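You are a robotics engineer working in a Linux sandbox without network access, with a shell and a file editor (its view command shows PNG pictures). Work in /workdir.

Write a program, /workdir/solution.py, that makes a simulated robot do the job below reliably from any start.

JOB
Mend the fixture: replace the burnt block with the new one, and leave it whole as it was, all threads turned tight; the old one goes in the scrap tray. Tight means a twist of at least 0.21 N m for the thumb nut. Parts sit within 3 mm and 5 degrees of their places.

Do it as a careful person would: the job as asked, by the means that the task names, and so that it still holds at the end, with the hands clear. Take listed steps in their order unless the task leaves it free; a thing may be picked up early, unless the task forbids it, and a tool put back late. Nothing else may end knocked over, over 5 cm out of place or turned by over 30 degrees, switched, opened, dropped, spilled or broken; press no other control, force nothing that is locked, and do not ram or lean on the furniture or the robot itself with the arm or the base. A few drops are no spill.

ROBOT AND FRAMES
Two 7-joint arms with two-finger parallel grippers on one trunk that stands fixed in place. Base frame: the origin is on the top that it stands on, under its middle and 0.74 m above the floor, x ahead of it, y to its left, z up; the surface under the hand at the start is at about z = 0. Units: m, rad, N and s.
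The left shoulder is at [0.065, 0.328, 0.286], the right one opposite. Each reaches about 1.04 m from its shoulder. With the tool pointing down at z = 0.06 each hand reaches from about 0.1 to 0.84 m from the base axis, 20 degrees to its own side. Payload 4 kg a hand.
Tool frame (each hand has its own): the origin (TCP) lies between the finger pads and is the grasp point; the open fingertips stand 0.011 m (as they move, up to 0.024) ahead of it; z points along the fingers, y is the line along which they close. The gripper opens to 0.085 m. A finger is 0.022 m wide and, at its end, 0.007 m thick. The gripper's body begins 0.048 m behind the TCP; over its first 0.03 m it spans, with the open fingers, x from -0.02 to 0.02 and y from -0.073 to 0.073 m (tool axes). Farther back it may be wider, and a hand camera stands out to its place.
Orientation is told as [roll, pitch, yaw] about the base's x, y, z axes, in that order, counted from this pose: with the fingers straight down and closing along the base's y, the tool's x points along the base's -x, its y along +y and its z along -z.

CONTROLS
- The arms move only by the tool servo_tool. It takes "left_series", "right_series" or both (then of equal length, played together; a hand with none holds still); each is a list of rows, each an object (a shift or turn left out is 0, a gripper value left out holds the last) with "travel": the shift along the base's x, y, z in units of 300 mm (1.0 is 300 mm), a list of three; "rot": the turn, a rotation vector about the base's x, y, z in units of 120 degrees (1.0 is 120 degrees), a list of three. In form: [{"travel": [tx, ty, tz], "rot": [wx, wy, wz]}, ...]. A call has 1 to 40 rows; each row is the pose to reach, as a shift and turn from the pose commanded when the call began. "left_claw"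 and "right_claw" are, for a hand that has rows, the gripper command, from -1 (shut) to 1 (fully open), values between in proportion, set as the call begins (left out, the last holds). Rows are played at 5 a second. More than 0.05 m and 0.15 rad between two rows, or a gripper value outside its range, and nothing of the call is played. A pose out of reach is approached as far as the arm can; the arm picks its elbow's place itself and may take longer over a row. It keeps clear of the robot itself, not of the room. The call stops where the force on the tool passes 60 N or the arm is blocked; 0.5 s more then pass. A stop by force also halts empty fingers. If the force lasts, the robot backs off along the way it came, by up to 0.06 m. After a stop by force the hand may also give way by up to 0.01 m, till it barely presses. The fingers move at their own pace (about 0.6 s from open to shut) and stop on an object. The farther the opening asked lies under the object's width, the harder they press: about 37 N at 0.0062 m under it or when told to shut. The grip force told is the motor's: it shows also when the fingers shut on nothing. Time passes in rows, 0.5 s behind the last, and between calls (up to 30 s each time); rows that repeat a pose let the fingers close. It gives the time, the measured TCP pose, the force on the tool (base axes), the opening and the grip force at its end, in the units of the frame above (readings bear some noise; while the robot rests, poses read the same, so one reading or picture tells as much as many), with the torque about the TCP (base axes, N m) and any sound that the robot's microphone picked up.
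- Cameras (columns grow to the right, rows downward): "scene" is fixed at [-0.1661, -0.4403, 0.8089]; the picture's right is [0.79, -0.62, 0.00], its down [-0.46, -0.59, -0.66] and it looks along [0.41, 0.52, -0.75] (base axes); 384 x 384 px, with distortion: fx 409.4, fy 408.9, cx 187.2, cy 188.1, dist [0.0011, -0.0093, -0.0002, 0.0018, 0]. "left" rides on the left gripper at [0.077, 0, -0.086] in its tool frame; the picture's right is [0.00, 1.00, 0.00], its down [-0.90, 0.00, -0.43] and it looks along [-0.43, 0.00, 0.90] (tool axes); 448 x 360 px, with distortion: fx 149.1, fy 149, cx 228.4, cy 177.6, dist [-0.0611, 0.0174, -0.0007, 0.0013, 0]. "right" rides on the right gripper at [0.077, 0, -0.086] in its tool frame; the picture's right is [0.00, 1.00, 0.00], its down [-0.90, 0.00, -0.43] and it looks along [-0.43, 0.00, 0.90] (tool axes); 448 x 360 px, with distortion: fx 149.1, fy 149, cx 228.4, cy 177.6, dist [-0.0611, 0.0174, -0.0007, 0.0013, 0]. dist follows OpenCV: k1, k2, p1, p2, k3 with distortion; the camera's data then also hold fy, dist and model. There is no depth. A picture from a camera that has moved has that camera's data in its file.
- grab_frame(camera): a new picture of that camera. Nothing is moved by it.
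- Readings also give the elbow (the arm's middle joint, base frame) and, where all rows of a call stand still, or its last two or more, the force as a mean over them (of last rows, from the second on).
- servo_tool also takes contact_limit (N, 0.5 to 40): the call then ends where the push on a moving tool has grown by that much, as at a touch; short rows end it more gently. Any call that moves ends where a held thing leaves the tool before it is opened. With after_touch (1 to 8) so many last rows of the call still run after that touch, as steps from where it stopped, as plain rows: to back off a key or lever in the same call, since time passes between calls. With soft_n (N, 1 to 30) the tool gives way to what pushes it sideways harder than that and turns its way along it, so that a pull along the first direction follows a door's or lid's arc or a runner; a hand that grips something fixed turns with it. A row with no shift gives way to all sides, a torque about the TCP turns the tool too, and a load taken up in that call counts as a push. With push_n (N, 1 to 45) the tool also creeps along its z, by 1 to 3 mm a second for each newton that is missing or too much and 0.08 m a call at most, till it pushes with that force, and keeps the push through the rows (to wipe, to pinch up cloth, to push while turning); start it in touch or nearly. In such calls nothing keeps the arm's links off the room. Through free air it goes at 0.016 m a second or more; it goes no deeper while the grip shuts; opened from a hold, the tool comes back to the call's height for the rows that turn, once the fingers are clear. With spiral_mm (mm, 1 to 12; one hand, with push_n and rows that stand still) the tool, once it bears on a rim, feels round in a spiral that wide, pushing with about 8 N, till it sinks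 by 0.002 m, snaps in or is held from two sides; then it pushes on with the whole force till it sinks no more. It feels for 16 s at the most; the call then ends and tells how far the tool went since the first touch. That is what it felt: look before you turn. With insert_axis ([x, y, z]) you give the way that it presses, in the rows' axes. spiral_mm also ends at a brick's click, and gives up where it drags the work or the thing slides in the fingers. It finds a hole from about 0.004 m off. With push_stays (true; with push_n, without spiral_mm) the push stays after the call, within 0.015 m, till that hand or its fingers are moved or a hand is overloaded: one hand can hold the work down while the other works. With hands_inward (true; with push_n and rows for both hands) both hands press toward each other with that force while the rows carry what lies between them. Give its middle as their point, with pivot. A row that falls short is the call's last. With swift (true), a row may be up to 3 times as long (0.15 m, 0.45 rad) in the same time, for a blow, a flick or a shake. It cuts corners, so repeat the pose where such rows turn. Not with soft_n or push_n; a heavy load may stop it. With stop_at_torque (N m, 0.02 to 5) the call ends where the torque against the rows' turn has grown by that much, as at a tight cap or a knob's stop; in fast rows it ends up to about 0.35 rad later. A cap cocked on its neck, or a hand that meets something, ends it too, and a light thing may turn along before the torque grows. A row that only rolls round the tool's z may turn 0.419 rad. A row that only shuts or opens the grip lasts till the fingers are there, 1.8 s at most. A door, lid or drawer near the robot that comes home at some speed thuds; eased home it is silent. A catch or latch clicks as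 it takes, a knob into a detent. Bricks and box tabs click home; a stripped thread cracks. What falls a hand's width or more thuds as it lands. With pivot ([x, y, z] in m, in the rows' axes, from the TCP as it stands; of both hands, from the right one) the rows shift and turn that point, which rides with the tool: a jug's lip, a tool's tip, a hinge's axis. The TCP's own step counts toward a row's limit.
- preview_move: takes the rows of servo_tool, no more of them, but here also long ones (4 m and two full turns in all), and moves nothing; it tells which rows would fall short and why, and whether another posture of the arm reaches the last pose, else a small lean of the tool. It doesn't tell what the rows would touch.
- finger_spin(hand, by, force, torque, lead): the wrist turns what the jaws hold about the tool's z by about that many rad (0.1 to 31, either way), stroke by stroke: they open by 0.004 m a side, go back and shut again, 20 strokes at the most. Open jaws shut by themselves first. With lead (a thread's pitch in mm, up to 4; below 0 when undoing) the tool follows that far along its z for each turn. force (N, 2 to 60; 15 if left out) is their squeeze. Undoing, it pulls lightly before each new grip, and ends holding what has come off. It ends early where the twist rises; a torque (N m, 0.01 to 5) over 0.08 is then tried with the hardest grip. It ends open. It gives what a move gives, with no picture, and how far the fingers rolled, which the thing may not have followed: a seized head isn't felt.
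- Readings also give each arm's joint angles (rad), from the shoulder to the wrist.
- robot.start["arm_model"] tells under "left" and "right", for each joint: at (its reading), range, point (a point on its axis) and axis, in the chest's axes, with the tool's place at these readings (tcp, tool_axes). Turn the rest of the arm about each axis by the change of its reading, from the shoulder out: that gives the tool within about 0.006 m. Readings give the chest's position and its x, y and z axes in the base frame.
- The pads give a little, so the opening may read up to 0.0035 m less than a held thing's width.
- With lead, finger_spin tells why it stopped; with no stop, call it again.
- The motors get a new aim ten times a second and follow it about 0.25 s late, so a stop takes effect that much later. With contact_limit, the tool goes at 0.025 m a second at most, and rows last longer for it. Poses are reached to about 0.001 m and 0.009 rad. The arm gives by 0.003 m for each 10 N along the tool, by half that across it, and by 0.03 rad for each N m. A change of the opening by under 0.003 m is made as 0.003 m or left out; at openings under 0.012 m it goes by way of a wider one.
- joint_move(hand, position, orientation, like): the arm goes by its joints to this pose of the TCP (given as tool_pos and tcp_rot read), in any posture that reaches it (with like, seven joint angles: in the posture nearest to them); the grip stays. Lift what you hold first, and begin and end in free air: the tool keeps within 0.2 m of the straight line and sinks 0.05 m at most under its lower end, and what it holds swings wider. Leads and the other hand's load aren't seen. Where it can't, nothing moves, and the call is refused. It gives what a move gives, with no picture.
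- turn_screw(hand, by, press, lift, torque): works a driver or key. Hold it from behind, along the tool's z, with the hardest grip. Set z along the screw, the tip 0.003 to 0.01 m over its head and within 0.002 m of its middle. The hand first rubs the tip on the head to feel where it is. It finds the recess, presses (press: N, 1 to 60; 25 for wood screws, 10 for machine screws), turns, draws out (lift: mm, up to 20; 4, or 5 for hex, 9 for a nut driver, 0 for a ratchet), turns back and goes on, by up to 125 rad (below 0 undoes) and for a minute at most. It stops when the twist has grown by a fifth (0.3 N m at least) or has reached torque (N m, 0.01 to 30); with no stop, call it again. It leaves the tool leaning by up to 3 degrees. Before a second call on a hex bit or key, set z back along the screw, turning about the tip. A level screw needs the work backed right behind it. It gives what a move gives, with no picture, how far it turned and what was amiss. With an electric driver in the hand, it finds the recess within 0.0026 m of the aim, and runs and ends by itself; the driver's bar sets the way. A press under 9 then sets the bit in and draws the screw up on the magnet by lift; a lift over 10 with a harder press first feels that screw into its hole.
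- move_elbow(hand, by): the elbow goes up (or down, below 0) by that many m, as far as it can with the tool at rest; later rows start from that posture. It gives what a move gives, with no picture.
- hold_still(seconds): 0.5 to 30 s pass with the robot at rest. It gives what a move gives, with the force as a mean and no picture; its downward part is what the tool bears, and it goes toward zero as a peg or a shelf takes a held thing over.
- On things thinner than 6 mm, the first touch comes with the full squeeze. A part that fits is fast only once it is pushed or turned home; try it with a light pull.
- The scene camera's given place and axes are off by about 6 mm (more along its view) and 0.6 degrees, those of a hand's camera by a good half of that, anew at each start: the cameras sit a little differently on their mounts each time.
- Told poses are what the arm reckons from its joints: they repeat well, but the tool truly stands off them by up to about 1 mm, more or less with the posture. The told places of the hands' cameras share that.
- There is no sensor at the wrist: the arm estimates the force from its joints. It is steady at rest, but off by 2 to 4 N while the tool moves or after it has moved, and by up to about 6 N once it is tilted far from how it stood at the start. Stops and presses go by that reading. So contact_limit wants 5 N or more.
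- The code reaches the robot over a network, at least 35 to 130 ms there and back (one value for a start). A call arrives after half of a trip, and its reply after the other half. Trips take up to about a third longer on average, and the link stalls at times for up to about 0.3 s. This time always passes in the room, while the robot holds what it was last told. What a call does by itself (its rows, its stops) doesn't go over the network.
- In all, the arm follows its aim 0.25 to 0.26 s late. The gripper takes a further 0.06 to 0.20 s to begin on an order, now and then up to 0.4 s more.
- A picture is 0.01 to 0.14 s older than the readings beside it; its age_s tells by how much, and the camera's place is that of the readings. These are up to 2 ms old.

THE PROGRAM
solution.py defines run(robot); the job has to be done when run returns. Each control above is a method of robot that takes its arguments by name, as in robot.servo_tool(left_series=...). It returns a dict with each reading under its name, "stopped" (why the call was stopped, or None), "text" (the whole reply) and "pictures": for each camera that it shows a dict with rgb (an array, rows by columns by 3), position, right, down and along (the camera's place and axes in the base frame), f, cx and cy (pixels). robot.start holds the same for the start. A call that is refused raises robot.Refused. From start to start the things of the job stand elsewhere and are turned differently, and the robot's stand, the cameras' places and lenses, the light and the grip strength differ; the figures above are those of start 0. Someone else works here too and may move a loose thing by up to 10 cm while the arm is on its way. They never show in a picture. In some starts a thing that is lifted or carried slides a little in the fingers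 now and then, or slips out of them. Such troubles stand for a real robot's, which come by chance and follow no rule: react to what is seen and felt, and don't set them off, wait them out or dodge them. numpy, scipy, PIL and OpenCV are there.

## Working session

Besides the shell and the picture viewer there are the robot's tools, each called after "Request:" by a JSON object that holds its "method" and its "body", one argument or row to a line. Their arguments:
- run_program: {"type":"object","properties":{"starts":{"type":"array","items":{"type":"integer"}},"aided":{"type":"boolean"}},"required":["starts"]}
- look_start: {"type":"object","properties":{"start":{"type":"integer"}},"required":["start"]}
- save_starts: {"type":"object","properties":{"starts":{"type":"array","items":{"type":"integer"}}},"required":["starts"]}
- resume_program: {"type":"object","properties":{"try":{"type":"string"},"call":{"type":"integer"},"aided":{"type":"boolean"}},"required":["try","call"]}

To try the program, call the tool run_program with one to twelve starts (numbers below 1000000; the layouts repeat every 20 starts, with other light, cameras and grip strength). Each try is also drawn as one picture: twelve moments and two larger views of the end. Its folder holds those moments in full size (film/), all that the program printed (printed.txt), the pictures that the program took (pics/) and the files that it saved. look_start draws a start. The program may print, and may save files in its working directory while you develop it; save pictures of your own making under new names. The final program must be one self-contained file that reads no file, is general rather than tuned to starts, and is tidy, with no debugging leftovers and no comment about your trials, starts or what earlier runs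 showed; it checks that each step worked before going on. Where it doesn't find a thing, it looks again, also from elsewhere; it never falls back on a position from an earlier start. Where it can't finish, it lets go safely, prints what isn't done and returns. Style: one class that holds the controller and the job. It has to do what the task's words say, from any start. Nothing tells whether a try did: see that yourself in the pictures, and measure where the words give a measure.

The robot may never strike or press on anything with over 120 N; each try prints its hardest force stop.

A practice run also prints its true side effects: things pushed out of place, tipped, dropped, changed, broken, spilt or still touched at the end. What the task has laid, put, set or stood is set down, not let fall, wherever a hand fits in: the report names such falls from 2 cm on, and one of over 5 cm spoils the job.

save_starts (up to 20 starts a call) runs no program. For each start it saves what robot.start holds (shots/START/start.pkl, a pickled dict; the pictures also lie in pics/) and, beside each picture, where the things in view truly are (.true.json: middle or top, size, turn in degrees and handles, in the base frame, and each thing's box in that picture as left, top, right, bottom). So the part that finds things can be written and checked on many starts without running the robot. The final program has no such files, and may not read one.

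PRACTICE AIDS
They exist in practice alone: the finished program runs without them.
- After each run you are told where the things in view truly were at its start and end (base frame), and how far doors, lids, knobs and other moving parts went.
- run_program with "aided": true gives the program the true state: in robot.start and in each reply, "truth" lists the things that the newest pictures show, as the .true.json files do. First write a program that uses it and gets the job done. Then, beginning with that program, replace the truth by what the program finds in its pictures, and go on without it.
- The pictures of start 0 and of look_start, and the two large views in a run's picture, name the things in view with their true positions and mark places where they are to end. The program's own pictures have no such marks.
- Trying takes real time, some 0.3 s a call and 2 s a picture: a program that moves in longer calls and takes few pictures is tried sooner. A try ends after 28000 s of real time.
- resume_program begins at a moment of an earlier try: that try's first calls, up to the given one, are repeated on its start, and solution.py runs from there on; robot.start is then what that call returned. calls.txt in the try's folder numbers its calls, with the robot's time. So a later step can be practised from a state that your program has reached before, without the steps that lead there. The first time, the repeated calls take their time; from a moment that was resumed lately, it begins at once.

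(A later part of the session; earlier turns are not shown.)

```bash
cd /workdir && cat src/mend.py | sed -n 620,1250p
```

```text
    def lay_in_tray(self, part):
        """Sets the held part down in the tray, leaning the hand where the tray is too near the shoulder."""
        if np.linalg.norm(self.aim[:2] - self.tray.pose[:2, 3]) > 0.06:
            self.find(self.tray)
        if not self.still_holding():
            return
        options = []
        for x, turn, lean in product((0, -0.02, 0.02), np.arange(12) * np.pi / 6, (0, 0.2, 0.35, 0.5, 0.65)):
            place = apply(self.tray.pose, (x, 0, 0))
            outward = heading(place - self.shoulder())
            pose = self.carrying_pose(part, place, 0.004, outward + turn, lean * direction(outward + np.pi / 2))
            options.append((2 * lean + 10 * abs(x), pose, part.width))
        pose, _ = self.choose(options, 'reach into the tray')
        if self.travel(pose):
            self.set_down(part, pose)
        elif self.still_holding():
            self.lay_aside(part)

    def set_down(self, part, pose):
        """Lowers the held part till it bears, lets go and rises."""
        self.move(at_height(pose, min(self.aim[2], pose[2] + 0.025)))
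        for depth in (PRESS, 2 * PRESS, 4 * PRESS):
            if not self.still_holding() or not self.lower(pose[2] - depth):
                break
        self.release(part)

    def release(self, part):
        if self.still_holding():
            self.held = None
            part.pose = tool_frame(np.r_[self.measured()[:3], self.aim[3:]]) @ part.grip
            self.play([at_height(self.aim, self.measured()[2] - 0.0005)], part.width + 0.014)
        self.rise()

    def mount(self, part):
        """Puts the held part on its studs or into its seat; one that sits askew is laid aside to be gripped anew."""
        kind, seat = part.kind, self.seat_of(part)[:3, 3]
        floor = THREAD_START if kind is NUT else seat[2]
        turned = tool_frame(np.zeros(6)) @ part.grip
        if not is_upright(kind, turned) or abs(turned[2, 2]) < 0.995 or part.width != kind.size[1]:
            return self.lay_aside(part)
        yaws = ([self.yaw_at(seat) + k * np.pi / 6 for k in range(12)] if kind.is_round else
                [self.yaw_for(part, heading(self.fixture[:, 0])) + k * np.pi for k in range(2)])
        pose, _ = self.choose(((0, self.carrying_pose(part, seat, floor, yaw), part.width) for yaw in yaws),
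                              f'fit the {part.name}')
        stages = [pose[2] - floor + catch for catch in kind.catches]
        if self.travel(pose) and self.move(at_height(pose, stages[0] + 0.022)) and self.sits_true(part):
            pose = self.carrying_pose(part, seat, floor, pose[3])
            self.settle(at_height(pose, stages[0] + 0.008))
            if all(self.sink(part, z) for z in stages) and self.bed(pose[2]):
                part.bedded = True
                return self.release(part)
        if self.still_holding():
            self.rise()
        if self.still_holding():
            self.lay_aside(part)

    def sink(self, part, z):
        """Gets the held part past a height at which it can snag, feeling round for the way if it does."""
        for radii in ((0.0003, 0.0013), (0.0013, 0.0024), (0.0024, 0.0035), None):
            if not self.still_holding():
                return False
            if self.lower(z - PRESS):
                return True
            if radii is None or self.measured()[2] > z + 0.004:
                return False
            centre = at_height(self.aim, self.measured()[2] - 0.0024)
            share = np.linspace(0, 1, 25)
            spiral = np.tile(centre, (len(share), 1))
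            spiral[:, :2] += (np.interp(share, (0, 1), radii) * direction(4 * np.pi * share)).T
            if not part.kind.is_round:
                spiral[:, 3] += 0.012 * np.sin(10 * np.pi * share)
            self.play([*spiral, centre])
            if self.lag() < 0.0012:
                self.move(np.r_[self.measured()[:2], self.aim[2:]])

    def bed(self, z):
        """Lowers the held part the rest of the way; tells whether it came to bear at the right height."""
        self.lower(z - 0.002, step=0.005)
        return self.still_holding() and self.measured()[2] < z + 0.0025

    # ------------------------------------------------------------ threads

    def reach_for_nut(self, nut, z, twist):
        """Sets the open fingers round a nut whose underside is at this height on its stud."""
        place = self.seat_of(nut, z + NUT.clear + fingertip(NUT.size[1]))[:3, 3]
        pose = np.r_[place, self.neutral_yaw(place) + twist, 0, 0]
        if not (self.travel(pose, 0.042) and self.lower(pose[2], step=0.006)):
            raise RuntimeError('the fingers cannot get round a thumb nut')
        return pose

    def comes_loose(self):
        """Pulls lightly on the gripped nut; tells whether it follows."""
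        start, z = self.aim, self.measured()[2]
        self.move(at_height(start, start[2] + 0.004))
        follows = self.measured()[2] > z + 0.0028
        if not follows:
            self.move(start)
        return follows

    def unscrew(self, nut):
        """Turns the nut back stroke by stroke, and ends holding it."""
        to_go = max(THREAD_START - nut.pose[2, 3], 0)
        start = self.reach_for_nut(nut, THREAD_START - to_go, -WRIST_SWING)
        for stroke in range(1, 17):
            if not self.close_on(NUT.size[1]):
                break
            rise = min(stroke * STROKE_RISE, to_go + 0.001)
            self.move(start + [0, 0, rise, 2 * WRIST_SWING, 0, 0])
            if rise > to_go + 0.0005:
                nut.pose = self.seat_of(nut, THREAD_START)
                self.take_hold(nut, NUT.size[1])
                if self.comes_loose():
                    return
                self.held = None
            self.open_to(0.042)
            self.move(start + [0, 0, rise, 0, 0, 0])
        self.open_to(0.042)
        raise RuntimeError('a thumb nut does not come off')

    def screw_on(self, nut):
        """Runs the nut down its stud with a light grip, then tightens it; tells whether it is tight and home."""
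        start = self.reach_for_nut(nut, THREAD_START, WRIST_SWING)
        for stroke in range(1, 8):
            gripped = self.close_on(NUT.size[1], 0.005)
            if gripped:
                self.move(start - [0, 0, stroke * STROKE_RISE + 0.001, 2 * WRIST_SWING, 0, 0])
            self.open_to(0.042)
            if not gripped:
                return False
            self.move(start - [0, 0, stroke * STROKE_RISE, WRIST_SWING * (stroke == 7), 0, 0])
        tight = False
        for _ in range(5):
            self.reading = self.robot.finger_spin(hand=self.hand, by=12, lead=1.25, torque=TIGHTENING_TORQUE)
            self.aim = self.measured()
            tight = 'torque' in (self.reading['stopped'] or '') and abs(self.reading['fingers rolled']) < 0.3
            if tight:
                break
            self.move(np.r_[self.seat_of(nut)[:2, 3], max(self.aim[2], 0.1015), self.neutral_yaw(self.aim), 0, 0])
        nut.pose = self.seat_of(nut)
        self.open_to(0.044)
        self.find(nut)
        return tight and self.is_seated(nut)

    # ------------------------------------------------------------ finding things

    def look(self, camera=None):
        picture = self.robot.grab_frame(camera=camera or self.hand)['pictures'][camera or self.hand]
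        if camera:
            return make_view(picture, None, None)
        view = make_view(picture, camera_frame(picture) @ np.linalg.inv(self.brackets[self.hand]), self.gap())
        place_camera(view, view.told @ self.camera_error)
        if self.fixture is not None:
            self.note_mat(view)
        return view

    def note_mat(self, view):
        mat = cv2.erode(view.colours['mat'] * view.open, brush(3))
        self.mat_seen |= from_above(view, mat, 0) > 0.8

    def find_fixture(self):
        """Looks over the table with all cameras, then measures the likeliest place from near by."""
        for hand in SIDES:
            self.hand = hand
            self.move(at_height(self.aim, CLEAR_HEIGHT))
        views = []
        for x, y, twist in ((0.25, 0.24, 0), (0.34, 0.18, 1.2), (0.3, 0.3, -1.2)):
            for hand in sorted(SIDES, key=lambda hand: self.aims[hand][1] * SIDES[hand]):
                self.hand = hand
                self.move(np.array([x, y * SIDES[hand], CLEAR_HEIGHT, twist * SIDES[hand] - np.pi, 0, 0]))
                views.append(self.look())
            views.append(self.look('scene'))
            guess = self.guess_fixture(views)
            working, idle = ('right', 'left') if guess[1, 3] > 0 else ('left', 'right')
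            self.hand = idle
            place = (0.25, 0.62 * SIDES[idle], CLEAR_HEIGHT + 0.03)
            self.move(np.r_[place, self.neutral_yaw(place), 0, 0])
            self.hand = working
            if self.measure_fixture(guess):
                return
            self.move(at_height(self.aim, CLEAR_HEIGHT))
        raise RuntimeError('the fixture is not to be seen')

    @staticmethod
    def guess_fixture(views):
        """The place where something of the base's size stands on the mat, with brass over both studs."""
        def seen(colour, z):
            return np.max([from_above(view, view.colours[colour] * view.open, z) for view in views], 0)

        mat, red, brass = seen('mat', 0.005), seen('red', 0.02), cv2.dilate(seen('brass', 0.09), brush(5))
        offsets = np.stack(np.meshgrid(np.arange(-56, 57), np.arange(-56, 57)), -1) * CELL
        best = (-np.inf, None)
        for yaw in np.arange(36) * np.pi / 36:
            local = np.abs(offsets @ frame(turn=(0, 0, yaw))[:2, :2])
            outside = (local - BASE_SIZE / 2).max(-1)
            inner, rim = outside < 0, (outside > 0) & (outside < 0.02)
            nuts = np.linalg.norm(local - (STUDS[1], 0), axis=-1) < 0.014
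            score = sum(cv2.filter2D(layer, -1, (mask / mask.sum()).astype(np.float32))
                        for layer, mask in ((mat, rim), (-mat - red, inner), (brass * 0.5, nuts)))
            if score.max() > best[0]:
                best = (score.max(), frame((*MAP.reshape(-1, 2)[score.argmax()], 0), (0, 0, yaw)))
        return best[1]

    def measure_fixture(self, guess):
        """Fits the fixture's place and the camera's seat on the hand together, to views from all round."""
        whole = BASE + [solid for part in self.stack[1:] for solid in shifted(part.kind.solids, part.seat)]
        views = []
        rounds = ([(0, OVERVIEW_HEIGHT, 0)], [(0, 0.2, twist) for twist in (0, 2.2, -2.2)],
                  [(STUDS[0], 0.135, twist) for twist in (-2.1, 0, 2.1)]
                  + [(STUDS[1], 0.135, twist) for twist in (2.1, 0, -2.1)])
        for search, vantages in zip((9, 7, 0), rounds):
            for along, z, twist in vantages:
                place = apply(guess, (along, 0, z))
                if self.move(np.r_[place, self.neutral_yaw(place) + twist, 0, 0]):
                    views.append(self.look())
            x, score = fit_edges(views, whole, lambda v: guess @ frame((v[0], v[1], 0), (0, 0, v[2])),
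                                 [0.01, 0.01, 0.1] + [0.004] * 3 + [0.008] * 3, search,
                                 camera_of=lambda v, view: view.told @ self.camera_error @ frame(v[3:6], v[6:]))
            if score < GOOD_FIT:
                self.camera_error = np.eye(4)
                return False
            guess = guess @ frame((x[0], x[1], 0), (0, 0, x[2]))
            self.camera_error = self.camera_error @ frame(x[3:6], x[6:])
        self.fixture = guess
        for part in self.stack:
            part.pose = self.seat_of(part)
        for view in views:
            self.note_mat(view)
        return True

    def survey_table(self):
        """Maps the free mat from above, and finds the tray and the new block on it."""
        for number in range(3):
            view = self.overview(number)
            for part in (self.tray, self.new):
                if part.pose is None:
                    self.detect(part, [view])
        for part in (self.tray, self.new):
            if part.pose is None:
                self.find(part)

    def overview(self, number):
        """Looks down from high up, from another place for each number."""
        x, y, twist = ((0.24, -0.1, 0), (0.3, 0.08, -0.6), (0.4, 0.1, 0.6), (0.3, 0.0, 2.2),
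                       (0.24, -0.2, -2.0))[number % 5]
        place = (x, y * SIDES[self.hand], OVERVIEW_HEIGHT)
        self.move(at_height(self.aim, OVERVIEW_HEIGHT))
        self.move(np.r_[place, self.neutral_yaw(place) + twist * SIDES[self.hand], 0, 0])
        return self.look()

    def find(self, part):
        """Looks at the part's last known place, then at whatever has its colour, till it is seen."""
        places, visited, views = [] if part.pose is None else [middle(part.kind, part.pose)], [], []
        for number in range(5):
            while places and len(visited) < 3 * (number + 1):
                visited.append(places.pop(0))
                if self.go_to_see(visited[-1], turn=2.0 * number):
                    views = views[-1:] + [self.look()]
                    if self.confirm(part, views[-1]) or self.detect(part, views):
                        return
                    places += [place for place, _ in self.patches(part, views[-1])
                               if all(np.linalg.norm((place - other)[:2]) > 0.04 for other in visited + places)]
            view = self.overview(number)
            places = [place for place, _ in self.patches(part, view)] + visited[:1]
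            if visited:
                places.sort(key=lambda place: np.linalg.norm((place - visited[0])[:2]))
        raise RuntimeError(f'the {part.name} is not to be seen')

    def go_to_see(self, place, turn):
        """Brings the camera over the place; with a turn, it looks from another side."""
        self.rise()
        if not turn and np.linalg.norm(self.aim[:2] - place[:2]) < 0.03 and self.aim[2] < 0.2 \
                and np.linalg.norm(self.aim[4:]) < 0.3:
            return True
        shifts = [(0, 0)] + [far * direction(k * np.pi / 4) for far in (0.06, 0.12) for k in range(8)]
        options = []
        for k, shift, z in product(range(-3, 5), shifts, (TRAVEL_HEIGHT, 0.2, 0.26)):
            pose = np.r_[place[:2] + shift, z, self.yaw_at(place) + turn + k * np.pi / 4, 0, 0]
            x, y, depth = apply(np.linalg.inv(tool_frame(pose) @ self.brackets[self.hand]), place)
            if abs(x) < 0.7 * depth and -0.6 * depth < y < 0.08 * depth:
                options.append((0.3 * abs(k) * bool(turn) + 5 * np.hypot(*shift) + 8 * z, pose, 0.04))
        try:
            return self.travel(self.choose(options, 'look')[0])
        except RuntimeError:
            return False

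    def things(self, without=()):
        """Solids and frames of all that is known to be there."""
        parts = [p for p in (*self.stack, self.new, self.tray)
                 if p.pose is not None and not any(p is other for other in without)]
        return [(BASE, self.fixture)] + [(p.kind.solids, self.held_pose() if p is self.held else p.pose)
                                         for p in parts]

    def fit_part(self, part, views, guess, spread, search, axes=np.eye(4)):
        """Fits the part from a guess, within a spread of shifts and turns in these axes; scores edges and colour."""
        kind, others = part.kind, self.things([part])
        pivot = axes.copy()
        pivot[:3, 3] = middle(kind, guess)
        local = np.linalg.inv(pivot) @ guess
        with_sides = kind is SLEEVE or not is_upright(kind, guess)
        x, score = fit_edges(views, kind.solids, lambda v: pivot @ frame(v[:3], v[3:]) @ local, spread, search,
                             others, with_sides)
        pose, view = pivot @ frame(x[:3], x[3:]) @ local, views[-1]
        above = [hull for hull in hulls_of(others) if hull[:, 2].min() > middle(kind, pose)[2]]
        area = silhouette(view, hulls_of([(kind.solids[:1], pose)])) * view.open * (1 - silhouette(view, above))
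        coloured = (view.colours[kind.colour] * area).sum() / (area.sum() + 10)
        return pose, score * float(ramp(coloured, 0.15, 0.45))

    def confirm(self, part, view):
        """Tells whether the view shows the part where it was last known, or else lined up with its seat."""
        if part.pose is None:
            return False
        guesses, leeway = [part.pose], 0.012
        if part is not self.tray and np.hypot(*self.offset(part)[:2]) < 0.012:
            heights = (part.seat[2], *(THREAD_START,) * (part.kind is NUT), *part.kind.catches)
            guesses, leeway = guesses + [self.seat_of(part, z) for z in heights], 0.0025
        for guess in guesses:
            pose, score = self.fit_part(part, [view], guess, AT_REST, 4 if leeway > 0.01 else 1)
            if score > GOOD_FIT and np.linalg.norm((pose - guess)[:3, 3]) < leeway:
                part.pose = pose
                return True
        return False

    def detect(self, part, views):
        """Tries the part, lying every way it can, on each patch of its colour in the last view."""
        fits = []
        for place, along in self.patches(part, views[-1]):
            for rest, turn in product(part.kind.rests, (0, np.pi / 2, np.pi, -np.pi / 2)):
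                turned = frame(turn=(0, 0, along + turn)) @ frame(turn=rest)
                if turn == 0 or rest != UPRIGHT or (turn == np.pi / 2 and part.kind.size[0] < 0.1):
                    guess = laid(part.kind, turned, place, place[2])
                    fits.append(self.fit_part(part, views[-1:], guess, AT_REST * (2, 2, 1, 1, 1, 3), 5))
        pose, score = max(fits, key=lambda fit: fit[1], default=(None, 0))
        if score > GOOD_FIT:
            part.pose = pose
        return score > GOOD_FIT

    def patches(self, part, view):
        """Unexplained patches of the part's colour and size: the point that each rests on, and its direction."""
        kind, eye = part.kind, view.camera[:3, 3]
        known = silhouette(view, hulls_of(self.things([part])))
        in_front = silhouette(view, hulls_of(self.things([part, self.plate, self.tray])[1:]))
        level = 0.02
        coloured = from_above(view, view.colours[kind.colour] * view.open * (1 - in_front), level) > 0.5
        coloured = cv2.morphologyEx(coloured.astype(np.uint8), cv2.MORPH_OPEN, brush(4))
        plain = from_above(view, np.maximum(view.colours['mat'], known) * view.open, level)
        shown = from_above(view, view.open, level)
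        heights = self.heights([part, self.held])
        count, labels, stats, _ = cv2.connectedComponentsWithStats(coloured)
        found = []
        for label in range(1, count):
            if not 0.25 < stats[label, cv2.CC_STAT_AREA] * CELL ** 2 / (kind.size[0] * kind.size[1]) < 4:
                continue
            patch = (labels == label).astype(np.uint8)
            around = cv2.dilate(patch, brush(17)) > cv2.dilate(patch, brush(7))
            if plain[around].sum() < 0.55 * shown[around].sum():
                continue
            centre, sides, angle = cv2.minAreaRect(MAP[patch > 0].astype(np.float32))
            along = np.radians(angle) + (sides[1] > sides[0]) * np.pi / 2
            for floor in (0, 0.004, 0.012, 0.036, 0.076):
                place = eye[:2] + (centre - eye[:2]) * (eye[2] - floor - 0.7 * kind.size[2]) / (eye[2] - level)
                if abs(heights[cells(place)] - floor) < 0.003:
                    found.append((np.r_[place, floor], along))
        return found

    # ------------------------------------------------------------ room to work in

    def heights(self, without):
        """A map of the heights of all known things."""
        heights = np.zeros(MAP.shape[:2], np.float32)
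        for hull in sorted(hulls_of(self.things(without)), key=lambda hull: hull[:, 2].max()):
            outline = cv2.convexHull(np.round((hull[:, :2] - MAP_CORNER) / CELL * 16).astype(np.int32))
            cv2.fillConvexPoly(heights, outline, float(hull[:, 2].max()), shift=4)
        return heights

    def obstacles(self):
        """A map of what is neither mat nor known, and too broad to be a lead; it may be tall."""
        known = distance_from(self.heights([self.held]) > 0) < 0.025
        return cv2.morphologyEx((~self.mat_seen & ~known).astype(np.uint8), cv2.MORPH_OPEN, brush(13))

    def free_spots(self, part):
        """Spots of bare mat near the fixture that leave room for the hand: cost, place and the tool's yaws."""
        heights = self.heights([part])
        used = ~self.mat_seen | (heights > 0)
        for hull in self.taken_spots:
            used[cells(hull)] = True
        bare, room = distance_from(used), distance_from(self.obstacles())
        places = MAP[::4, ::4].reshape(-1, 2)
        reach = np.linalg.norm(places - self.shoulder()[:2], axis=1)
        places = places[(reach > 0.28) & (reach < 0.6)]
        way = np.min([room[cells(places + share * (self.fixture[:2, 3] - places))] for share in (0, 0.25, 0.5)], 0)
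        common = (np.linalg.norm(places - self.fixture[:2, 3], axis=1) + 6 * np.maximum(0, 0.11 - room[cells(places)])
                  + 6 * np.maximum(0, 0.07 - way)
                  + 6 * np.maximum(0, 0.09 - distance_from(heights > 0.04)[cells(places)]))
        length, width = part.kind.size[:2]
        for along in heading(self.fixture[:, 0]) + np.arange(1 if length < 0.1 else 4) * np.pi / 4:
            ends = [places + k * direction(along) * (length - width) / 2 for k in np.linspace(-1, 1, 5)]
            margin = np.min([bare[cells(end)] for end in ends], 0) - width / 2
            costs = np.where(margin > 0.012, common + 12 * np.maximum(0, 0.035 - margin), np.inf)
            yaws = self.yaw_for(part, along) + np.arange(0, 2 * np.pi, np.pi / 4 if length < 0.1 else np.pi)
            for _ in range(6):
                if np.isfinite(costs.min()):
                    spot = places[costs.argmin()]
                    yield 4 * costs.min(), spot, yaws
                    costs[np.linalg.norm(places - spot, axis=1) < 0.03] = np.inf

    def spot_is_free(self, part, pose):
        """Looks whether the mat is still bare where the held part is to lie."""
        view = self.look()
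        footprint = np.zeros(MAP.shape[:2], np.uint8)
        corners = np.concatenate(hulls_of([(part.kind.solids, pose)]))
        cv2.fillConvexPoly(footprint, cv2.convexHull(np.stack(cells(corners)[::-1], 1).astype(np.int32)), 1)
        shown = view.open * (1 - cv2.dilate(silhouette(view, hulls_of(self.things())), brush(15)))
        covered = (from_above(view, shown * (1 - view.colours['mat']), 0) > 0.7) & (distance_from(footprint) < 0.008)
        if covered.sum() > 6:
            self.taken_spots.append(MAP[covered])
        return covered.sum() <= 6

    def choose(self, options, purpose, target=None):
        """Of (cost, pose, width in the fingers), the best at which the hand is clear and that the arm reaches."""
        heights, obstacles = self.heights([target, self.held]), self.obstacles()
        ranked = []
        for cost, pose, width in options:
            tool = tool_frame(pose)
            twist = wrap(pose[3] - self.neutral_yaw(pose))
            pose[3] = self.neutral_yaw(pose) + twist
            reach = np.linalg.norm(apply(tool, (0, 0, -WRIST_BEHIND_TCP)) - self.shoulder())
            if abs(twist) < WRIST_SWING + 0.1 - 0.9 * np.hypot(*pose[4:]) and 0.25 < reach < 0.73:
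                points = apply(tool, hand_points(width + 0.014))
                if (points[:, 2] - heights[cells(points)]).min() > 0:
                    crowding = obstacles[cells(points[points[:, 2] < 0.27])].sum() / len(points)
                    effort = 0.1 * abs(twist) + 0.1 * abs(pose[3] - self.aim[3])
                    ranked.append((cost + effort + 20 * crowding, pose, width))
        for _, pose, width in sorted(ranked, key=lambda option: option[0])[:30]:
            if self.can_reach(pose):
                return pose, width
        raise RuntimeError(f'there is no room to {purpose}')

    # ------------------------------------------------------------ the arm

    @property
    def aim(self):
        """The pose that the hand in use was last told to take."""
        return self.aims[self.hand]

    @aim.setter
    def aim(self, pose):
        self.aims[self.hand] = np.array(pose, float)

    def shoulder(self):
        return SHOULDER * (1, SIDES[self.hand], 1)

    def neutral_yaw(self, place):
        """The tool's yaw at this place with the wrist in the middle of its range."""
        return heading(place[:2] - self.shoulder()[:2]) - np.pi

    def yaw_at(self, place):
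        """The tool's yaw at this place with the wrist as it is."""
        return self.neutral_yaw(place) + self.aim[3] - self.neutral_yaw(self.aim)

    def gap(self):
        return self.reading[self.hand + '_finger_gap']

    def measured(self):
        place = np.array(self.reading[self.hand + '_tool_pos'])
        turned = Rotation.from_euler('xyz', self.reading[self.hand + '_tcp_rot']).as_matrix()
        tilt = tilt_of(turned[:, 2])
        yaw = heading(frame(turn=(*tilt, 0))[:3, :3].T @ turned[:, 0])
        wound = self.neutral_yaw(place) - SIDES[self.hand] * self.reading[self.hand + '_joint angles'][6]
        return np.r_[place, wound + wrap(yaw - wound), tilt]

    def lag(self):
        """How far the tool stands above its aim, as it does when it bears on something."""
        return self.measured()[2] - self.aim[2]

    def rows(self, poses):
        start, rows, last = tool_frame(self.aim)[:3, :3], [], np.zeros(3)
        for pose in poses:
            turn = Rotation.from_matrix(tool_frame(pose)[:3, :3] @ start.T).as_rotvec()
            axis = turn if np.linalg.norm(turn) > 1e-6 else last
            full_turn = axis * 2 * np.pi / max(np.linalg.norm(axis), 1e-9)
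            last = min((turn + k * full_turn for k in (0, -1, 1)), key=lambda v: np.linalg.norm(v - last))
            rows.append({'travel': ((pose[:3] - self.aim[:3]) / 0.3).tolist(),
                         'rot': (last / np.radians(120)).tolist()})
        return {self.hand + '_series': rows}

    def can_reach(self, pose):
        over = at_height(pose, max(pose[2], TRAVEL_HEIGHT))
        path = [*np.linspace(self.aim, over, 7)[1:], *np.linspace(over, pose, 3)[1:]]
        return 'every row is in reach' in self.robot.preview_move(**self.rows(path))['text']

    def play(self, poses, gap=None, guard=None):
        """Runs the tool through the poses; tells whether it got to the last."""
        order = self.rows(poses)
        if gap is not None:
            order[self.hand + '_claw'] = float(np.clip(gap / 0.085 * 2 - 1, -1, 1))
        if guard:
            order['contact_limit'] = guard
        self.reading = self.robot.servo_tool(**order)
        arrived = not self.reading['stopped'] and 'out of reach' not in self.reading['text']
        self.aim = poses[-1] if arrived else self.measured()
        return arrived

    def move(self, goal, gap=None, step=0.045, guard=None):
        """Moves the tool straight to the goal; tells whether it got there."""
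        change = goal - self.aim
        if np.abs(change).max() < 1e-6 and gap is None:
            return True
        only_rolls = np.linalg.norm(change[:3]) < 0.004 and np.abs(np.r_[goal[4:], self.aim[4:]]).max() < 1e-6
        turn = (abs(change[3]) + np.linalg.norm(change[4:])) / (0.4 if only_rolls else 0.14)
        count = int(np.ceil(max(np.linalg.norm(change[:3]) / step, turn, 1)))
        path = np.linspace(self.aim, goal, count + 1)[1:]
        return all(self.play([*piece, piece[-1]], gap, guard) for piece in np.array_split(path, count // 39 + 1))

    def rise(self):
        if self.aim[2] < TRAVEL_HEIGHT - 0.002:
            self.move(at_height(self.aim, TRAVEL_HEIGHT), step=0.03)

    def travel(self, pose, gap=None):
        """Goes, clear of the fixture, to stand over the pose."""
        self.rise()
        over = at_height(pose, max(pose[2], TRAVEL_HEIGHT))
        return self.move(at_height(over, max(over[2], self.aim[2])), gap) and self.move(over)

    def settle(self, pose):
        """Goes to the pose and takes out what the arm falls short by."""
        self.move(pose, step=0.006, guard=8)
        self.aim = self.measured()
        self.move(pose)

    def lower(self, z, step=0.003):
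        """Lowers the tool gently to this height; tells whether it got there without bearing on anything."""
        for _ in range(4):
            if self.move(at_height(self.aim, z), step=step, guard=8):
                return self.lag() < PRESS / 2
            if self.held and not self.still_holding():
                return False
            self.move(at_height(self.aim, self.aim[2] - 0.0024))
            if self.lag() > 0.0012:
                return False
        return False

    def open_to(self, gap):
        self.play([self.aim], gap)

    def close_on(self, width, squeeze=0.0075):
        """Shuts the fingers; tells whether they stopped on something this wide."""
        self.play([self.aim], width - squeeze)
        return width - min(squeeze - 0.001, 0.005) < self.gap() < width + 0.004


def run(robot):
    Mender(robot).run()
```

```bash
cd /workdir && cat dev/hooks.py dev/build.sh dev/ev.sh dev/mv.sh dev/off.py; ls runs | tail -20
```

```text
# ======== development logging (not part of the final program) ========
import pickle, time, copy, traceback
NAMES = {'sleeve': 'white sleeve'}
def f1(a, k=1000, d=1): return '[' + ' '.join(f'{x*k:.{d}f}' for x in np.ravel(a)) + ']'
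class Dev(Mender):
    def __init__(self, robot):
        self.out = open('out.txt', 'w'); self.looks = []; self.truth = []; self.t0 = time.time(); self.depth = 0
        super().__init__(robot)
        grab = robot.grab_frame
        class R:
            def __getattr__(s, k): return getattr(robot, k)
            def grab_frame(s, **kw):
                r = grab(**kw); self.truth = r.get('truth') or []; self.pic = r['pictures'][kw['camera']]; return r
            def preview_move(s, **kw):
                r = robot.preview_move(**kw)
                if 'every row is in reach' not in r['text']: self.say('preview', r['text'][:150].replace('\n', ' '))
                return r
            def finger_spin(s, **kw):
                r = robot.finger_spin(**kw); self.say('SPIN', r['fingers rolled'], r['stopped'], r[self.hand + '_tool_pos'], self.extra(r)); return r
        self.robot = R()
    def say(self, *a): print(f"{self.reading['time']:6.1f}", ' ' * self.depth, *a, file=self.out, flush=True)
    def extra(self, r): return [l for l in r['text'].split('\n') if not l.startswith(('left_', 'right_', 'chest', 'time', 'fingers rolled', 'strokes', 'stopped')) and 'allow a turn' not in l] or ''
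    def play(self, poses, gap=None, guard=None):
        ok = super().play(poses, gap, guard); r, h = self.reading, self.hand
        m = self.measured()
        self.say('.', len(poses), 'to', f1(poses[-1][:3]), f1(poses[-1][3:], 1, 2), 'err', f1(m[:3] - poses[-1][:3]), f1(m[3:] - poses[-1][3:], 1000, 0), 'F', f1(r[h + '_contact_force'], 1, 0), 'gap', f1(self.gap()),
                 'q7', r[h + '_joint angles'][6], 'el', round(r[h + '_elbow'][2], 2), ('STOP ' + str(r['stopped'])) if not ok else '', self.extra(r))
        return ok
    def look(self, camera=None):
        v = super().look(camera)
        parts = [*self.stack, self.new, self.tray]
        self.looks.append(dict(cam=camera or self.hand, pic={k: x for k, x in self.pic.items() if k != 'rgb'}, tool=v.tool, gap=v.gap, truth=self.truth, aim=self.aim.copy(), fixture=self.fixture, error=self.camera_error,
                               parts=[(p.pose, p.grip, p.width, p is self.held) for p in parts], time=self.reading['time'], doing=getattr(self, 'doing', None), mat=np.packbits(self.mat_seen)))
        self.say('LOOK', len(self.looks) - 1)
        return v
    def true_error(self, part, pose):
        ts = [t for t in self.truth if t['name'] == NAMES.get(part.name, part.name) and 'centre' in t]
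        if not ts: return 'no truth'
        pts = apply(pose, np.concatenate([s.corners for s in part.kind.solids])); c = (pts.min(0) + pts.max(0)) / 2
        t = min(ts, key=lambda t: np.linalg.norm(c - t['centre']))
        return f"E {f1(c - t['centre'])} yaw {np.degrees(wrap(heading(pose[:, 0]) - np.radians(t['yaw']), np.pi)) * (not part.kind.is_round):.1f} tilt {np.degrees(np.arccos(min(1, abs(pose[2, 2])))):.0f}/{t['tilt']}"
    def fit_part(self, part, views, guess, *a, **k):
        pose, score = super().fit_part(part, views, guess, *a, **k)
        line = ('fit', part.name, f'{score:.2f}', 'at', f1(pose[:3, 3]), 'moved', f1((pose - guess)[:3, 3]), self.true_error(part, pose))
        if self.batch is None: self.say(*line)
        else: self.batch.append((score, line))
        return pose, score
    batch = None
    def detect(self, part, views):
        self.batch = []
        r = super().detect(part, views)
        for _, line in sorted(self.batch, key=lambda b: -b[0])[:2]: self.say(len(self.batch), *line)
        self.batch = None
        return r
    def measure_fixture(self, guess):
        self.say('guess', f1(guess[:2, 3]), round(np.degrees(heading(guess[:, 0])), 1))
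        ok = super().measure_fixture(guess)
        if ok: self.say('FIXTURE', f1(self.fixture[:2, 3]), round(np.degrees(heading(self.fixture[:, 0])), 2), 'cam', f1(self.camera_error[:3, 3]), f1(np.degrees(cv2.Rodrigues(self.camera_error[:3, :3])[0]), 1, 2), self.true_error(self.bar, self.bar.pose))
        return ok
def traced(name):
    inner = getattr(Dev, name)
    def outer(self, *a, **k):
        part = a[0] if a and hasattr(a[0], 'name') else None
        if part is not None: self.doing = (name, [p is part for p in (*self.stack, self.new, self.tray)].index(True))
        self.say('>', name, part.name if part is not None else ''); self.depth += 1
        try: r = inner(self, *a, **k)
        finally: self.depth -= 1
        if isinstance(r, (bool, np.bool_)) and not r: self.say('<', name, 'FALSE')
        return r
    setattr(Dev, name, outer)
for _n in 'take_off scrap put_on inspect withdraw pick lay_aside lay_in_tray set_down mount sink bed sits_true spot_is_free unscrew screw_on comes_loose find detect overview survey_table'.split(): traced(_n)
def run(robot):
    d = Dev(robot)
    try: d.run()
    except Exception:
        d.say('CRASH', traceback.format_exc()); print(traceback.format_exc()[-600:])
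    d.say('END real', round(time.time() - d.t0))
    pickle.dump(d.looks, open('looks.pkl', 'wb'))
#!/bin/bash
cd /workdir; cat src/mend.py dev/hooks.py $@ > solution.py; python -c "import solution" && wc -l src/mend.py
#!/bin/bash
# events without the moves
grep -v "^ *[0-9.]* *\. " /workdir/runs/$1/out.txt | grep -v "LOOK\|> find\|> set_down\|> spot_is" | sed 's/  */ /g' | cut -c1-${2:-130}
#!/bin/bash
# moves between two times
awk -v a=$2 -v b=$3 '$1>=a && $1<=b' /workdir/runs/$1/out.txt | sed 's/  */ /g; s/ el [0-9.]*//; s/stopped in row \([0-9]*\) ([a-z]* hand): /r\1 /; s/ -*0.00 -*0.00\]/]/' | cut -c1-${4:-150}
import sys,pickle,glob,time,json; sys.path.insert(0,'/workdir/src')
import mend
from mend import *
np.set_printoptions(precision=2,suppress=True,linewidth=200)
class Run:
    def __init__(s,name):
        s.name=name; s.L=pickle.load(open(f'/workdir/runs/{name}/looks.pkl','rb'))
        s.files=sorted(glob.glob(f'/workdir/runs/{name}/pics/*.png')); s.files=s.files[len(s.files)-len(s.L):]
        s.start=int(name.split('start')[1])
    def state(s,i):
        l=s.L[i]; m=Mender(Record(start=pickle.load(open(f'/workdir/shots/{s.start%20}/start.pkl','rb'))))
        pic=dict(l['pic'],rgb=cv2.imread(s.files[i])[...,::-1].copy())
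        v=make_view(pic,l['tool'],l['gap'])
        if l['tool'] is not None:
            m.hand=l['cam']; m.aim=l['aim']; place_camera(v,v.told@l['error']); m.brackets[m.hand]=np.linalg.inv(l['tool'])@v.told
        m.fixture=l['fixture']; m.camera_error=l['error']; m.mat_seen=np.unpackbits(l['mat']).reshape(MAP.shape[:2])>0
        m.parts=[*m.stack,m.new,m.tray]
        for p,(pose,grip,width,held) in zip(m.parts,l['parts']):
            p.pose,p.grip,p.width=pose,grip,width
            if held: m.held=p
        return m,v,l
def sheet(ims,cols,out='/tmp/m.png'):
    ims=[np.dstack([i]*3) if i.ndim==2 else i for i in ims]; ims=[np.clip(i,0,255).astype(np.uint8) for i in ims]
    ims=ims+[np.zeros_like(ims[0])]*(-len(ims)%cols)
    cv2.imwrite(out,np.vstack([np.hstack(ims[i:i+cols]) for i in range(0,len(ims),cols)])[...,::-1])
def maps(m):
    im=np.zeros(MAP.shape[:2]+(3,)); im[m.mat_seen]=(0,110,60); im[m.obstacles()>0]=(150,150,150); H=m.heights([m.held]); im[H>0]=np.c_[H[H>0]*2000+70,H[H>0]*0+70,H[H>0]*0+200]
    for t in m.taken_spots: im[cells(t)]=(255,0,0)
    im[cells((0,0))]=255
    return np.ascontiguousarray(im.transpose(1,0,2)[::-1,::-1])
def overlay(v,items,centre=None,half=60,sc=3):
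    pts=[visible_edges(v,s,T,(),True)[1] for s,T in items]
    if centre is None: centre=np.concatenate(pts).mean(0)
    M=np.array([[sc,0,(half-centre[0])*sc],[0,sc,(half-centre[1])*sc]],float)
    out=cv2.warpAffine(np.clip(v.image,0,255).astype(np.uint8),M,(int(2*half*sc),)*2,flags=cv2.INTER_CUBIC)
    for u in pts:
        for q in u@M[:,:2].T+M[:,2]: out[np.clip(int(round(q[1])),0,out.shape[0]-1),np.clip(int(round(q[0])),0,out.shape[1]-1)]=(255,0,255)
    return out
015_start0
016_start0
016_start1
016_start11
016_start12
016_start15
016_start17
016_start19
016_start2
016_start3
016_start5
016_start7
016_start9
017_start0
017_start17
017_start3
018_start0
018_start12
018_start17
018_start3
```

```bash
cd /workdir && dev/ev.sh 018_start0 | tail -70
```

```text
 41.0 > survey_table 
 41.0 > overview 
 47.0 > detect scrap tray
 47.0 1 fit scrap tray 0.86 at [145.3 -199.3 -0.0] moved [-0.5 1.1 -0.0] E [0.3 0.7 -0.0] yaw 0.4 tilt 0/0
 47.0 > detect new block
 47.0 10 fit new block 0.82 at [190.8 -17.3 0.0] moved [-2.1 0.6 0.0] E [-1.2 -0.3 -0.5] yaw 0.2 tilt 0/0
 47.0 10 fit new block 0.51 at [194.1 -10.6 15.0] moved [-3.6 13.7 -0.0] E [-3.5 12.1 2.0] yaw 6.1 tilt 90/0
 47.0 > overview 
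 49.2 > overview 
 52.3 > take_off thumb nut
 56.6 fit thumb nut 0.90 at [204.0 189.9 76.0] moved [0.1 0.4 -0.0] E [-1.0 -0.1 0.5] yaw 0.0 tilt 0/0
 56.6 > pick thumb nut
 56.6 > unscrew thumb nut
 160.5 > comes_loose 
 163.5 > lay_aside thumb nut
 174.2 fit thumb nut 0.91 at [99.9 128.8 -1.0] moved [-0.5 -1.3 0.0] E [-1.1 -1.2 -1.5] yaw 0.0 tilt 0/0
 174.2 > take_off thumb nut
 175.8 fit thumb nut 0.94 at [203.9 69.7 76.0] moved [-0.0 0.2 -0.0] E [-1.1 -0.3 0.5] yaw 0.0 tilt 0/0
 175.8 > pick thumb nut
 175.8 > unscrew thumb nut
 276.9 > comes_loose 
 279.9 > lay_aside thumb nut
 292.5 fit thumb nut 0.91 at [267.9 -21.9 0.2] moved [-1.4 -1.4 0.0] E [-1.1 -0.9 -0.3] yaw 0.0 tilt 0/0
 292.5 > take_off bridge bar
 294.3 fit bridge bar 0.91 at [204.1 130.4 54.0] moved [0.2 0.9 0.0] E [-0.9 0.4 0.0] yaw -0.1 tilt 0/0
 294.3 > pick bridge bar
 303.3 > lay_aside bridge bar
 312.3 fit bridge bar 0.90 at [58.8 179.9 0.3] moved [-1.1 -0.5 0.0] E [-0.2 -0.1 0.3] yaw 0.2 tilt 0/0
 312.3 > take_off sleeve
 314.1 fit sleeve 0.93 at [203.6 190.0 36.0] moved [-0.3 0.5 0.0] E [-0.4 -0.0 0.0] yaw -0.0 tilt 0/0
 314.1 > pick sleeve
 325.1 > lay_aside sleeve
 333.7 fit sleeve 0.76 at [301.9 176.0 17.4] moved [0.9 5.6 -0.0] E [0.9 5.0 17.4] yaw -0.0 tilt 0/0
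 333.7 > pick sleeve
 336.1 fit sleeve 0.56 at [302.6 179.6 17.4] moved [0.7 3.5 -0.0] E [1.6 8.6 17.4] yaw -0.0 tilt 0/0
 345.4 > lay_aside sleeve
 353.6 fit sleeve 0.75 at [298.8 177.7 17.3] moved [-1.3 -2.5 -0.0] E [0.8 5.7 17.3] yaw -0.0 tilt 0/0
 353.6 > pick sleeve
 356.0 fit sleeve 0.58 at [299.3 180.2 17.2] moved [0.5 2.5 -0.0] E [1.3 8.3 17.2] yaw -0.0 tilt 0/0
 365.3 > lay_aside sleeve
 373.4 fit sleeve 0.74 at [298.4 177.7 17.1] moved [-1.2 -2.4 -0.0] E [0.5 6.6 17.1] yaw -0.0 tilt 0/0
 373.4 > pick sleeve
 375.8 fit sleeve 0.67 at [299.0 180.4 17.1] moved [0.7 2.7 -0.0] E [1.1 9.4 17.1] yaw 0.0 tilt 0/0
 385.2 > lay_aside sleeve
 393.5 fit sleeve 0.80 at [298.2 177.1 17.1] moved [-2.0 -2.3 -0.0] E [2.2 6.1 17.1] yaw -0.0 tilt 0/0
 393.5 > pick sleeve
 395.9 fit sleeve 0.60 at [299.0 179.2 17.1] moved [0.8 2.2 -0.0] E [3.0 8.3 17.1] yaw -0.0 tilt 0/0
 405.2 > lay_aside sleeve
 413.7 fit sleeve 0.75 at [299.0 178.8 16.8] moved [-1.6 -2.2 -0.0] E [1.0 5.9 16.8] yaw -0.0 tilt 0/0
 413.7 > pick sleeve
 416.0 fit sleeve 0.63 at [299.7 181.3 16.8] moved [0.7 2.5 -0.0] E [1.7 8.3 16.8] yaw -0.0 tilt 0/0
 425.4 > lay_aside sleeve
 433.4 fit sleeve 0.75 at [299.0 177.5 16.4] moved [-1.2 -2.4 -0.0] E [0.9 5.5 16.4] yaw -0.0 tilt 0/0
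 433.4 > pick sleeve
 435.8 fit sleeve 0.86 at [299.5 180.3 16.4] moved [0.5 2.8 -0.0] E [1.5 8.3 16.4] yaw -0.0 tilt 0/0
 445.0 > lay_aside sleeve
 452.9 fit sleeve 0.77 at [298.6 177.5 16.5] moved [-0.9 -2.9 -0.0] E [-0.4 6.4 16.5] yaw -0.0 tilt 1/0
 452.9 > pick sleeve
 455.7 fit sleeve 0.75 at [301.9 179.8 16.5] moved [3.4 2.3 -0.0] E [3.0 8.7 16.5] yaw -0.0 tilt 1/0
 465.6 > lay_aside sleeve
 474.0 fit sleeve 0.79 at [298.2 177.5 16.5] moved [-2.1 -2.2 -0.0] E [3.2 4.6 16.5] yaw -0.0 tilt 0/0
 474.0 > pick sleeve
 476.4 fit sleeve 0.79 at [299.9 179.7 16.4] moved [1.7 2.1 -0.0] E [4.9 6.7 16.4] yaw 0.0 tilt 0/0
 486.3 > lay_aside sleeve
 495.0 fit sleeve 0.83 at [298.0 178.0 16.4] moved [-1.7 -2.0 -0.0] E [-0.0 6.0 16.4] yaw 0.0 tilt 0/0
 495.0 > pick sleeve
 497.4 fit sleeve 0.63 at [298.5 180.6 16.4] moved [0.5 2.6 -0.0] E [0.5 8.5 16.4] yaw 0.0 tilt 0/0
 507.2 > lay_aside sleeve
 515.5 > withdraw 
 517.1 END real 685
```

```bash
cd /workdir && dev/mv.sh 018_start0 312 356 190
```

```text
 312.3 . 5 to [59.6 179.6 145.0] [-2.36] err [0.6 0.6 0.2] [1 2 -2] F [1 0 0] gap [40.0] q7 -1.14 
 312.3 > find bridge bar
 312.3 LOOK 24
 312.3 fit bridge bar 0.90 at [58.8 179.9 0.3] moved [-1.1 -0.5 0.0] E [-0.2 -0.1 0.3] yaw 0.2 tilt 0/0
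 312.3 > take_off sleeve
 312.3 > find sleeve
 314.1 . 5 to [203.9 189.5 145.0] [-1.84] err [1.5 -0.1 0.0] [3 0 0] F [0 -2 0] gap [40.0] q7 -0.412 
 314.1 LOOK 25
 314.1 fit sleeve 0.93 at [203.6 190.0 36.0] moved [-0.3 0.5 0.0] E [-0.4 -0.0 0.0] yaw -0.0 tilt 0/0
 314.1 > pick sleeve
 315.5 . 2 to [203.9 189.5 145.0] [-1.84] err [0.2 0.4 -0.2] [0 -1 -2] F [-0 -3 -0] gap [34.0] q7 -0.415 
 319.4 . 15 to [203.9 189.5 65.8] [-1.84] err [0.8 -0.0 -0.5] [0 -1 -2] F [1 -2 0] gap [34.0] q7 -0.48 
 321.1 . 1 to [203.9 189.5 65.8] [-1.84] err [0.9 -0.0 -0.4] [0 -1 -2] F [1 -2 0] gap [19.1] q7 -0.48 
 325.1 . 9 to [203.9 189.5 145.0] [-1.84] err [0.3 0.3 0.1] [0 -1 -2] F [0 -1 -1] gap [18.4] q7 -0.415 
 325.1 > lay_aside sleeve
 326.6 . 4 to [300.0 169.8 145.0] [-1.83] err [1.2 0.2 0.2] [-5 2 -1] F [-0 -1 -1] gap [18.4] q7 -0.222 
 326.6 > spot_is_free sleeve
 326.6 LOOK 26
 326.6 > set_down sleeve
 328.1 . 4 to [300.0 169.8 54.4] [-1.83] err [0.7 0.2 0.0] [-3 -0 -1] F [0 -1 -1] gap [18.4] q7 -0.291 
 329.9 . 11 to [300.0 169.8 26.4] [-1.83] err [0.8 0.3 20.4] [-3 -0 -1] F [1 -1 0] gap [18.4] q7 -0.293 STOP r6 the force on the tool changed by as much as was asked; the commanded pose now 
 330.9 . 2 to [300.8 170.1 44.4] [-1.83] err [0.1 0.2 2.4] [0 0 0] F [0 -2 4] gap [18.4] q7 -0.293 
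 332.1 . 1 to [300.8 170.1 46.3] [-1.83] err [0.1 0.1 0.1] [0 0 0] F [-0 -2 -0] gap [33.6] q7 -0.293 
 333.7 . 5 to [300.8 170.1 145.0] [-1.83] err [-0.4 -0.3 0.5] [0 0 0] F [-1 -2 -1] gap [33.6] q7 -0.216 
 333.7 > find sleeve
 333.7 LOOK 27
 333.7 fit sleeve 0.76 at [301.9 176.0 17.4] moved [0.9 5.6 -0.0] E [0.9 5.0 17.4] yaw -0.0 tilt 0/0
 333.7 > pick sleeve
 334.9 . 2 to [301.9 176.0 145.0] [-1.83] err [-0.2 -0.0 0.3] [6 -0 -2] F [-0 -2 0] gap [33.6] q7 -0.204 
 336.1 . 3 to [301.9 176.0 87.2] [-1.83] err [-0.6 -0.5 -0.9] [6 -2 -1] F [1 -2 1] gap [33.6] q7 -0.253 
 336.1 LOOK 28
 336.1 fit sleeve 0.56 at [302.6 179.6 17.4] moved [0.7 3.5 -0.0] E [1.6 8.6 17.4] yaw -0.0 tilt 0/0
 337.2 . 2 to [302.6 179.6 87.2] [-1.83] err [-0.1 -0.5 -0.1] [6 -0 -2] F [1 -0 1] gap [33.6] q7 -0.248 
 339.6 . 8 to [302.6 179.6 47.2] [-1.83] err [-0.7 -0.1 -0.2] [6 -0 -2] F [0 -2 1] gap [33.6] q7 -0.272 
 340.7 . 1 to [302.6 179.6 47.2] [-1.83] err [-0.6 -0.1 0.1] [6 -0 -2] F [0 -1 1] gap [18.4] q7 -0.272 
 345.4 . 11 to [302.6 179.6 145.0] [-1.83] err [-0.7 -0.2 0.1] [6 -0 -2] F [1 -2 1] gap [18.4] q7 -0.213 
 345.4 > lay_aside sleeve
 346.5 . 2 to [300.0 179.8 145.0] [-1.82] err [-0.9 -0.4 -0.1] [8 -2 -0] F [1 -1 -1] gap [18.4] q7 -0.211 
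 346.5 > spot_is_free sleeve
 346.5 LOOK 29
 346.5 > set_down sleeve
 348.0 . 4 to [300.0 179.8 54.9] [-1.82] err [-0.9 0.1 -0.2] [8 -2 -0] F [0 -1 -1] gap [18.4] q7 -0.262 
 349.8 . 11 to [300.0 179.8 26.9] [-1.82] err [0.0 0.1 20.3] [8 -2 -0] F [0 -2 -0] gap [18.4] q7 -0.264 STOP r6 the force on the tool changed by as much as was asked; the commanded pose now 
 350.8 . 2 to [300.0 179.9 44.8] [-1.81] err [0.1 0.1 2.4] [0 0 0] F [-0 -3 3] gap [18.4] q7 -0.264 
 352.0 . 1 to [300.0 179.9 46.7] [-1.81] err [0.0 0.0 0.0] [0 0 0] F [0 -2 0] gap [33.6] q7 -0.264 
 353.6 . 5 to [300.0 179.9 145.0] [-1.81] err [-0.3 -0.5 -0.1] [-0 0 0] F [-1 -2 -0] gap [33.6] q7 -0.192 
 353.6 > find sleeve
 353.6 LOOK 30
 353.6 fit sleeve 0.75 at [298.8 177.7 17.3] moved [-1.3 -2.5 -0.0] E [0.8 5.7 17.3] yaw -0.0 tilt 0/0
 353.6 > pick sleeve
 354.8 . 2 to [298.8 177.7 145.0] [-1.81] err [-0.5 0.3 -0.2] [-0 -2 0] F [-1 -1 -0] gap [33.6] q7 -0.195 
 356.0 . 3 to [298.8 177.7 87.1] [-1.81] err [0.3 -0.1 -0.1] [-2 1 -2] F [0 -1 -0] gap [33.6] q7 -0.243 
 356.0 LOOK 31
 356.0 fit sleeve 0.58 at [299.3 180.2 17.2] moved [0.5 2.5 -0.0] E [1.3 8.3 17.2] yaw -0.0 tilt 0/0
```

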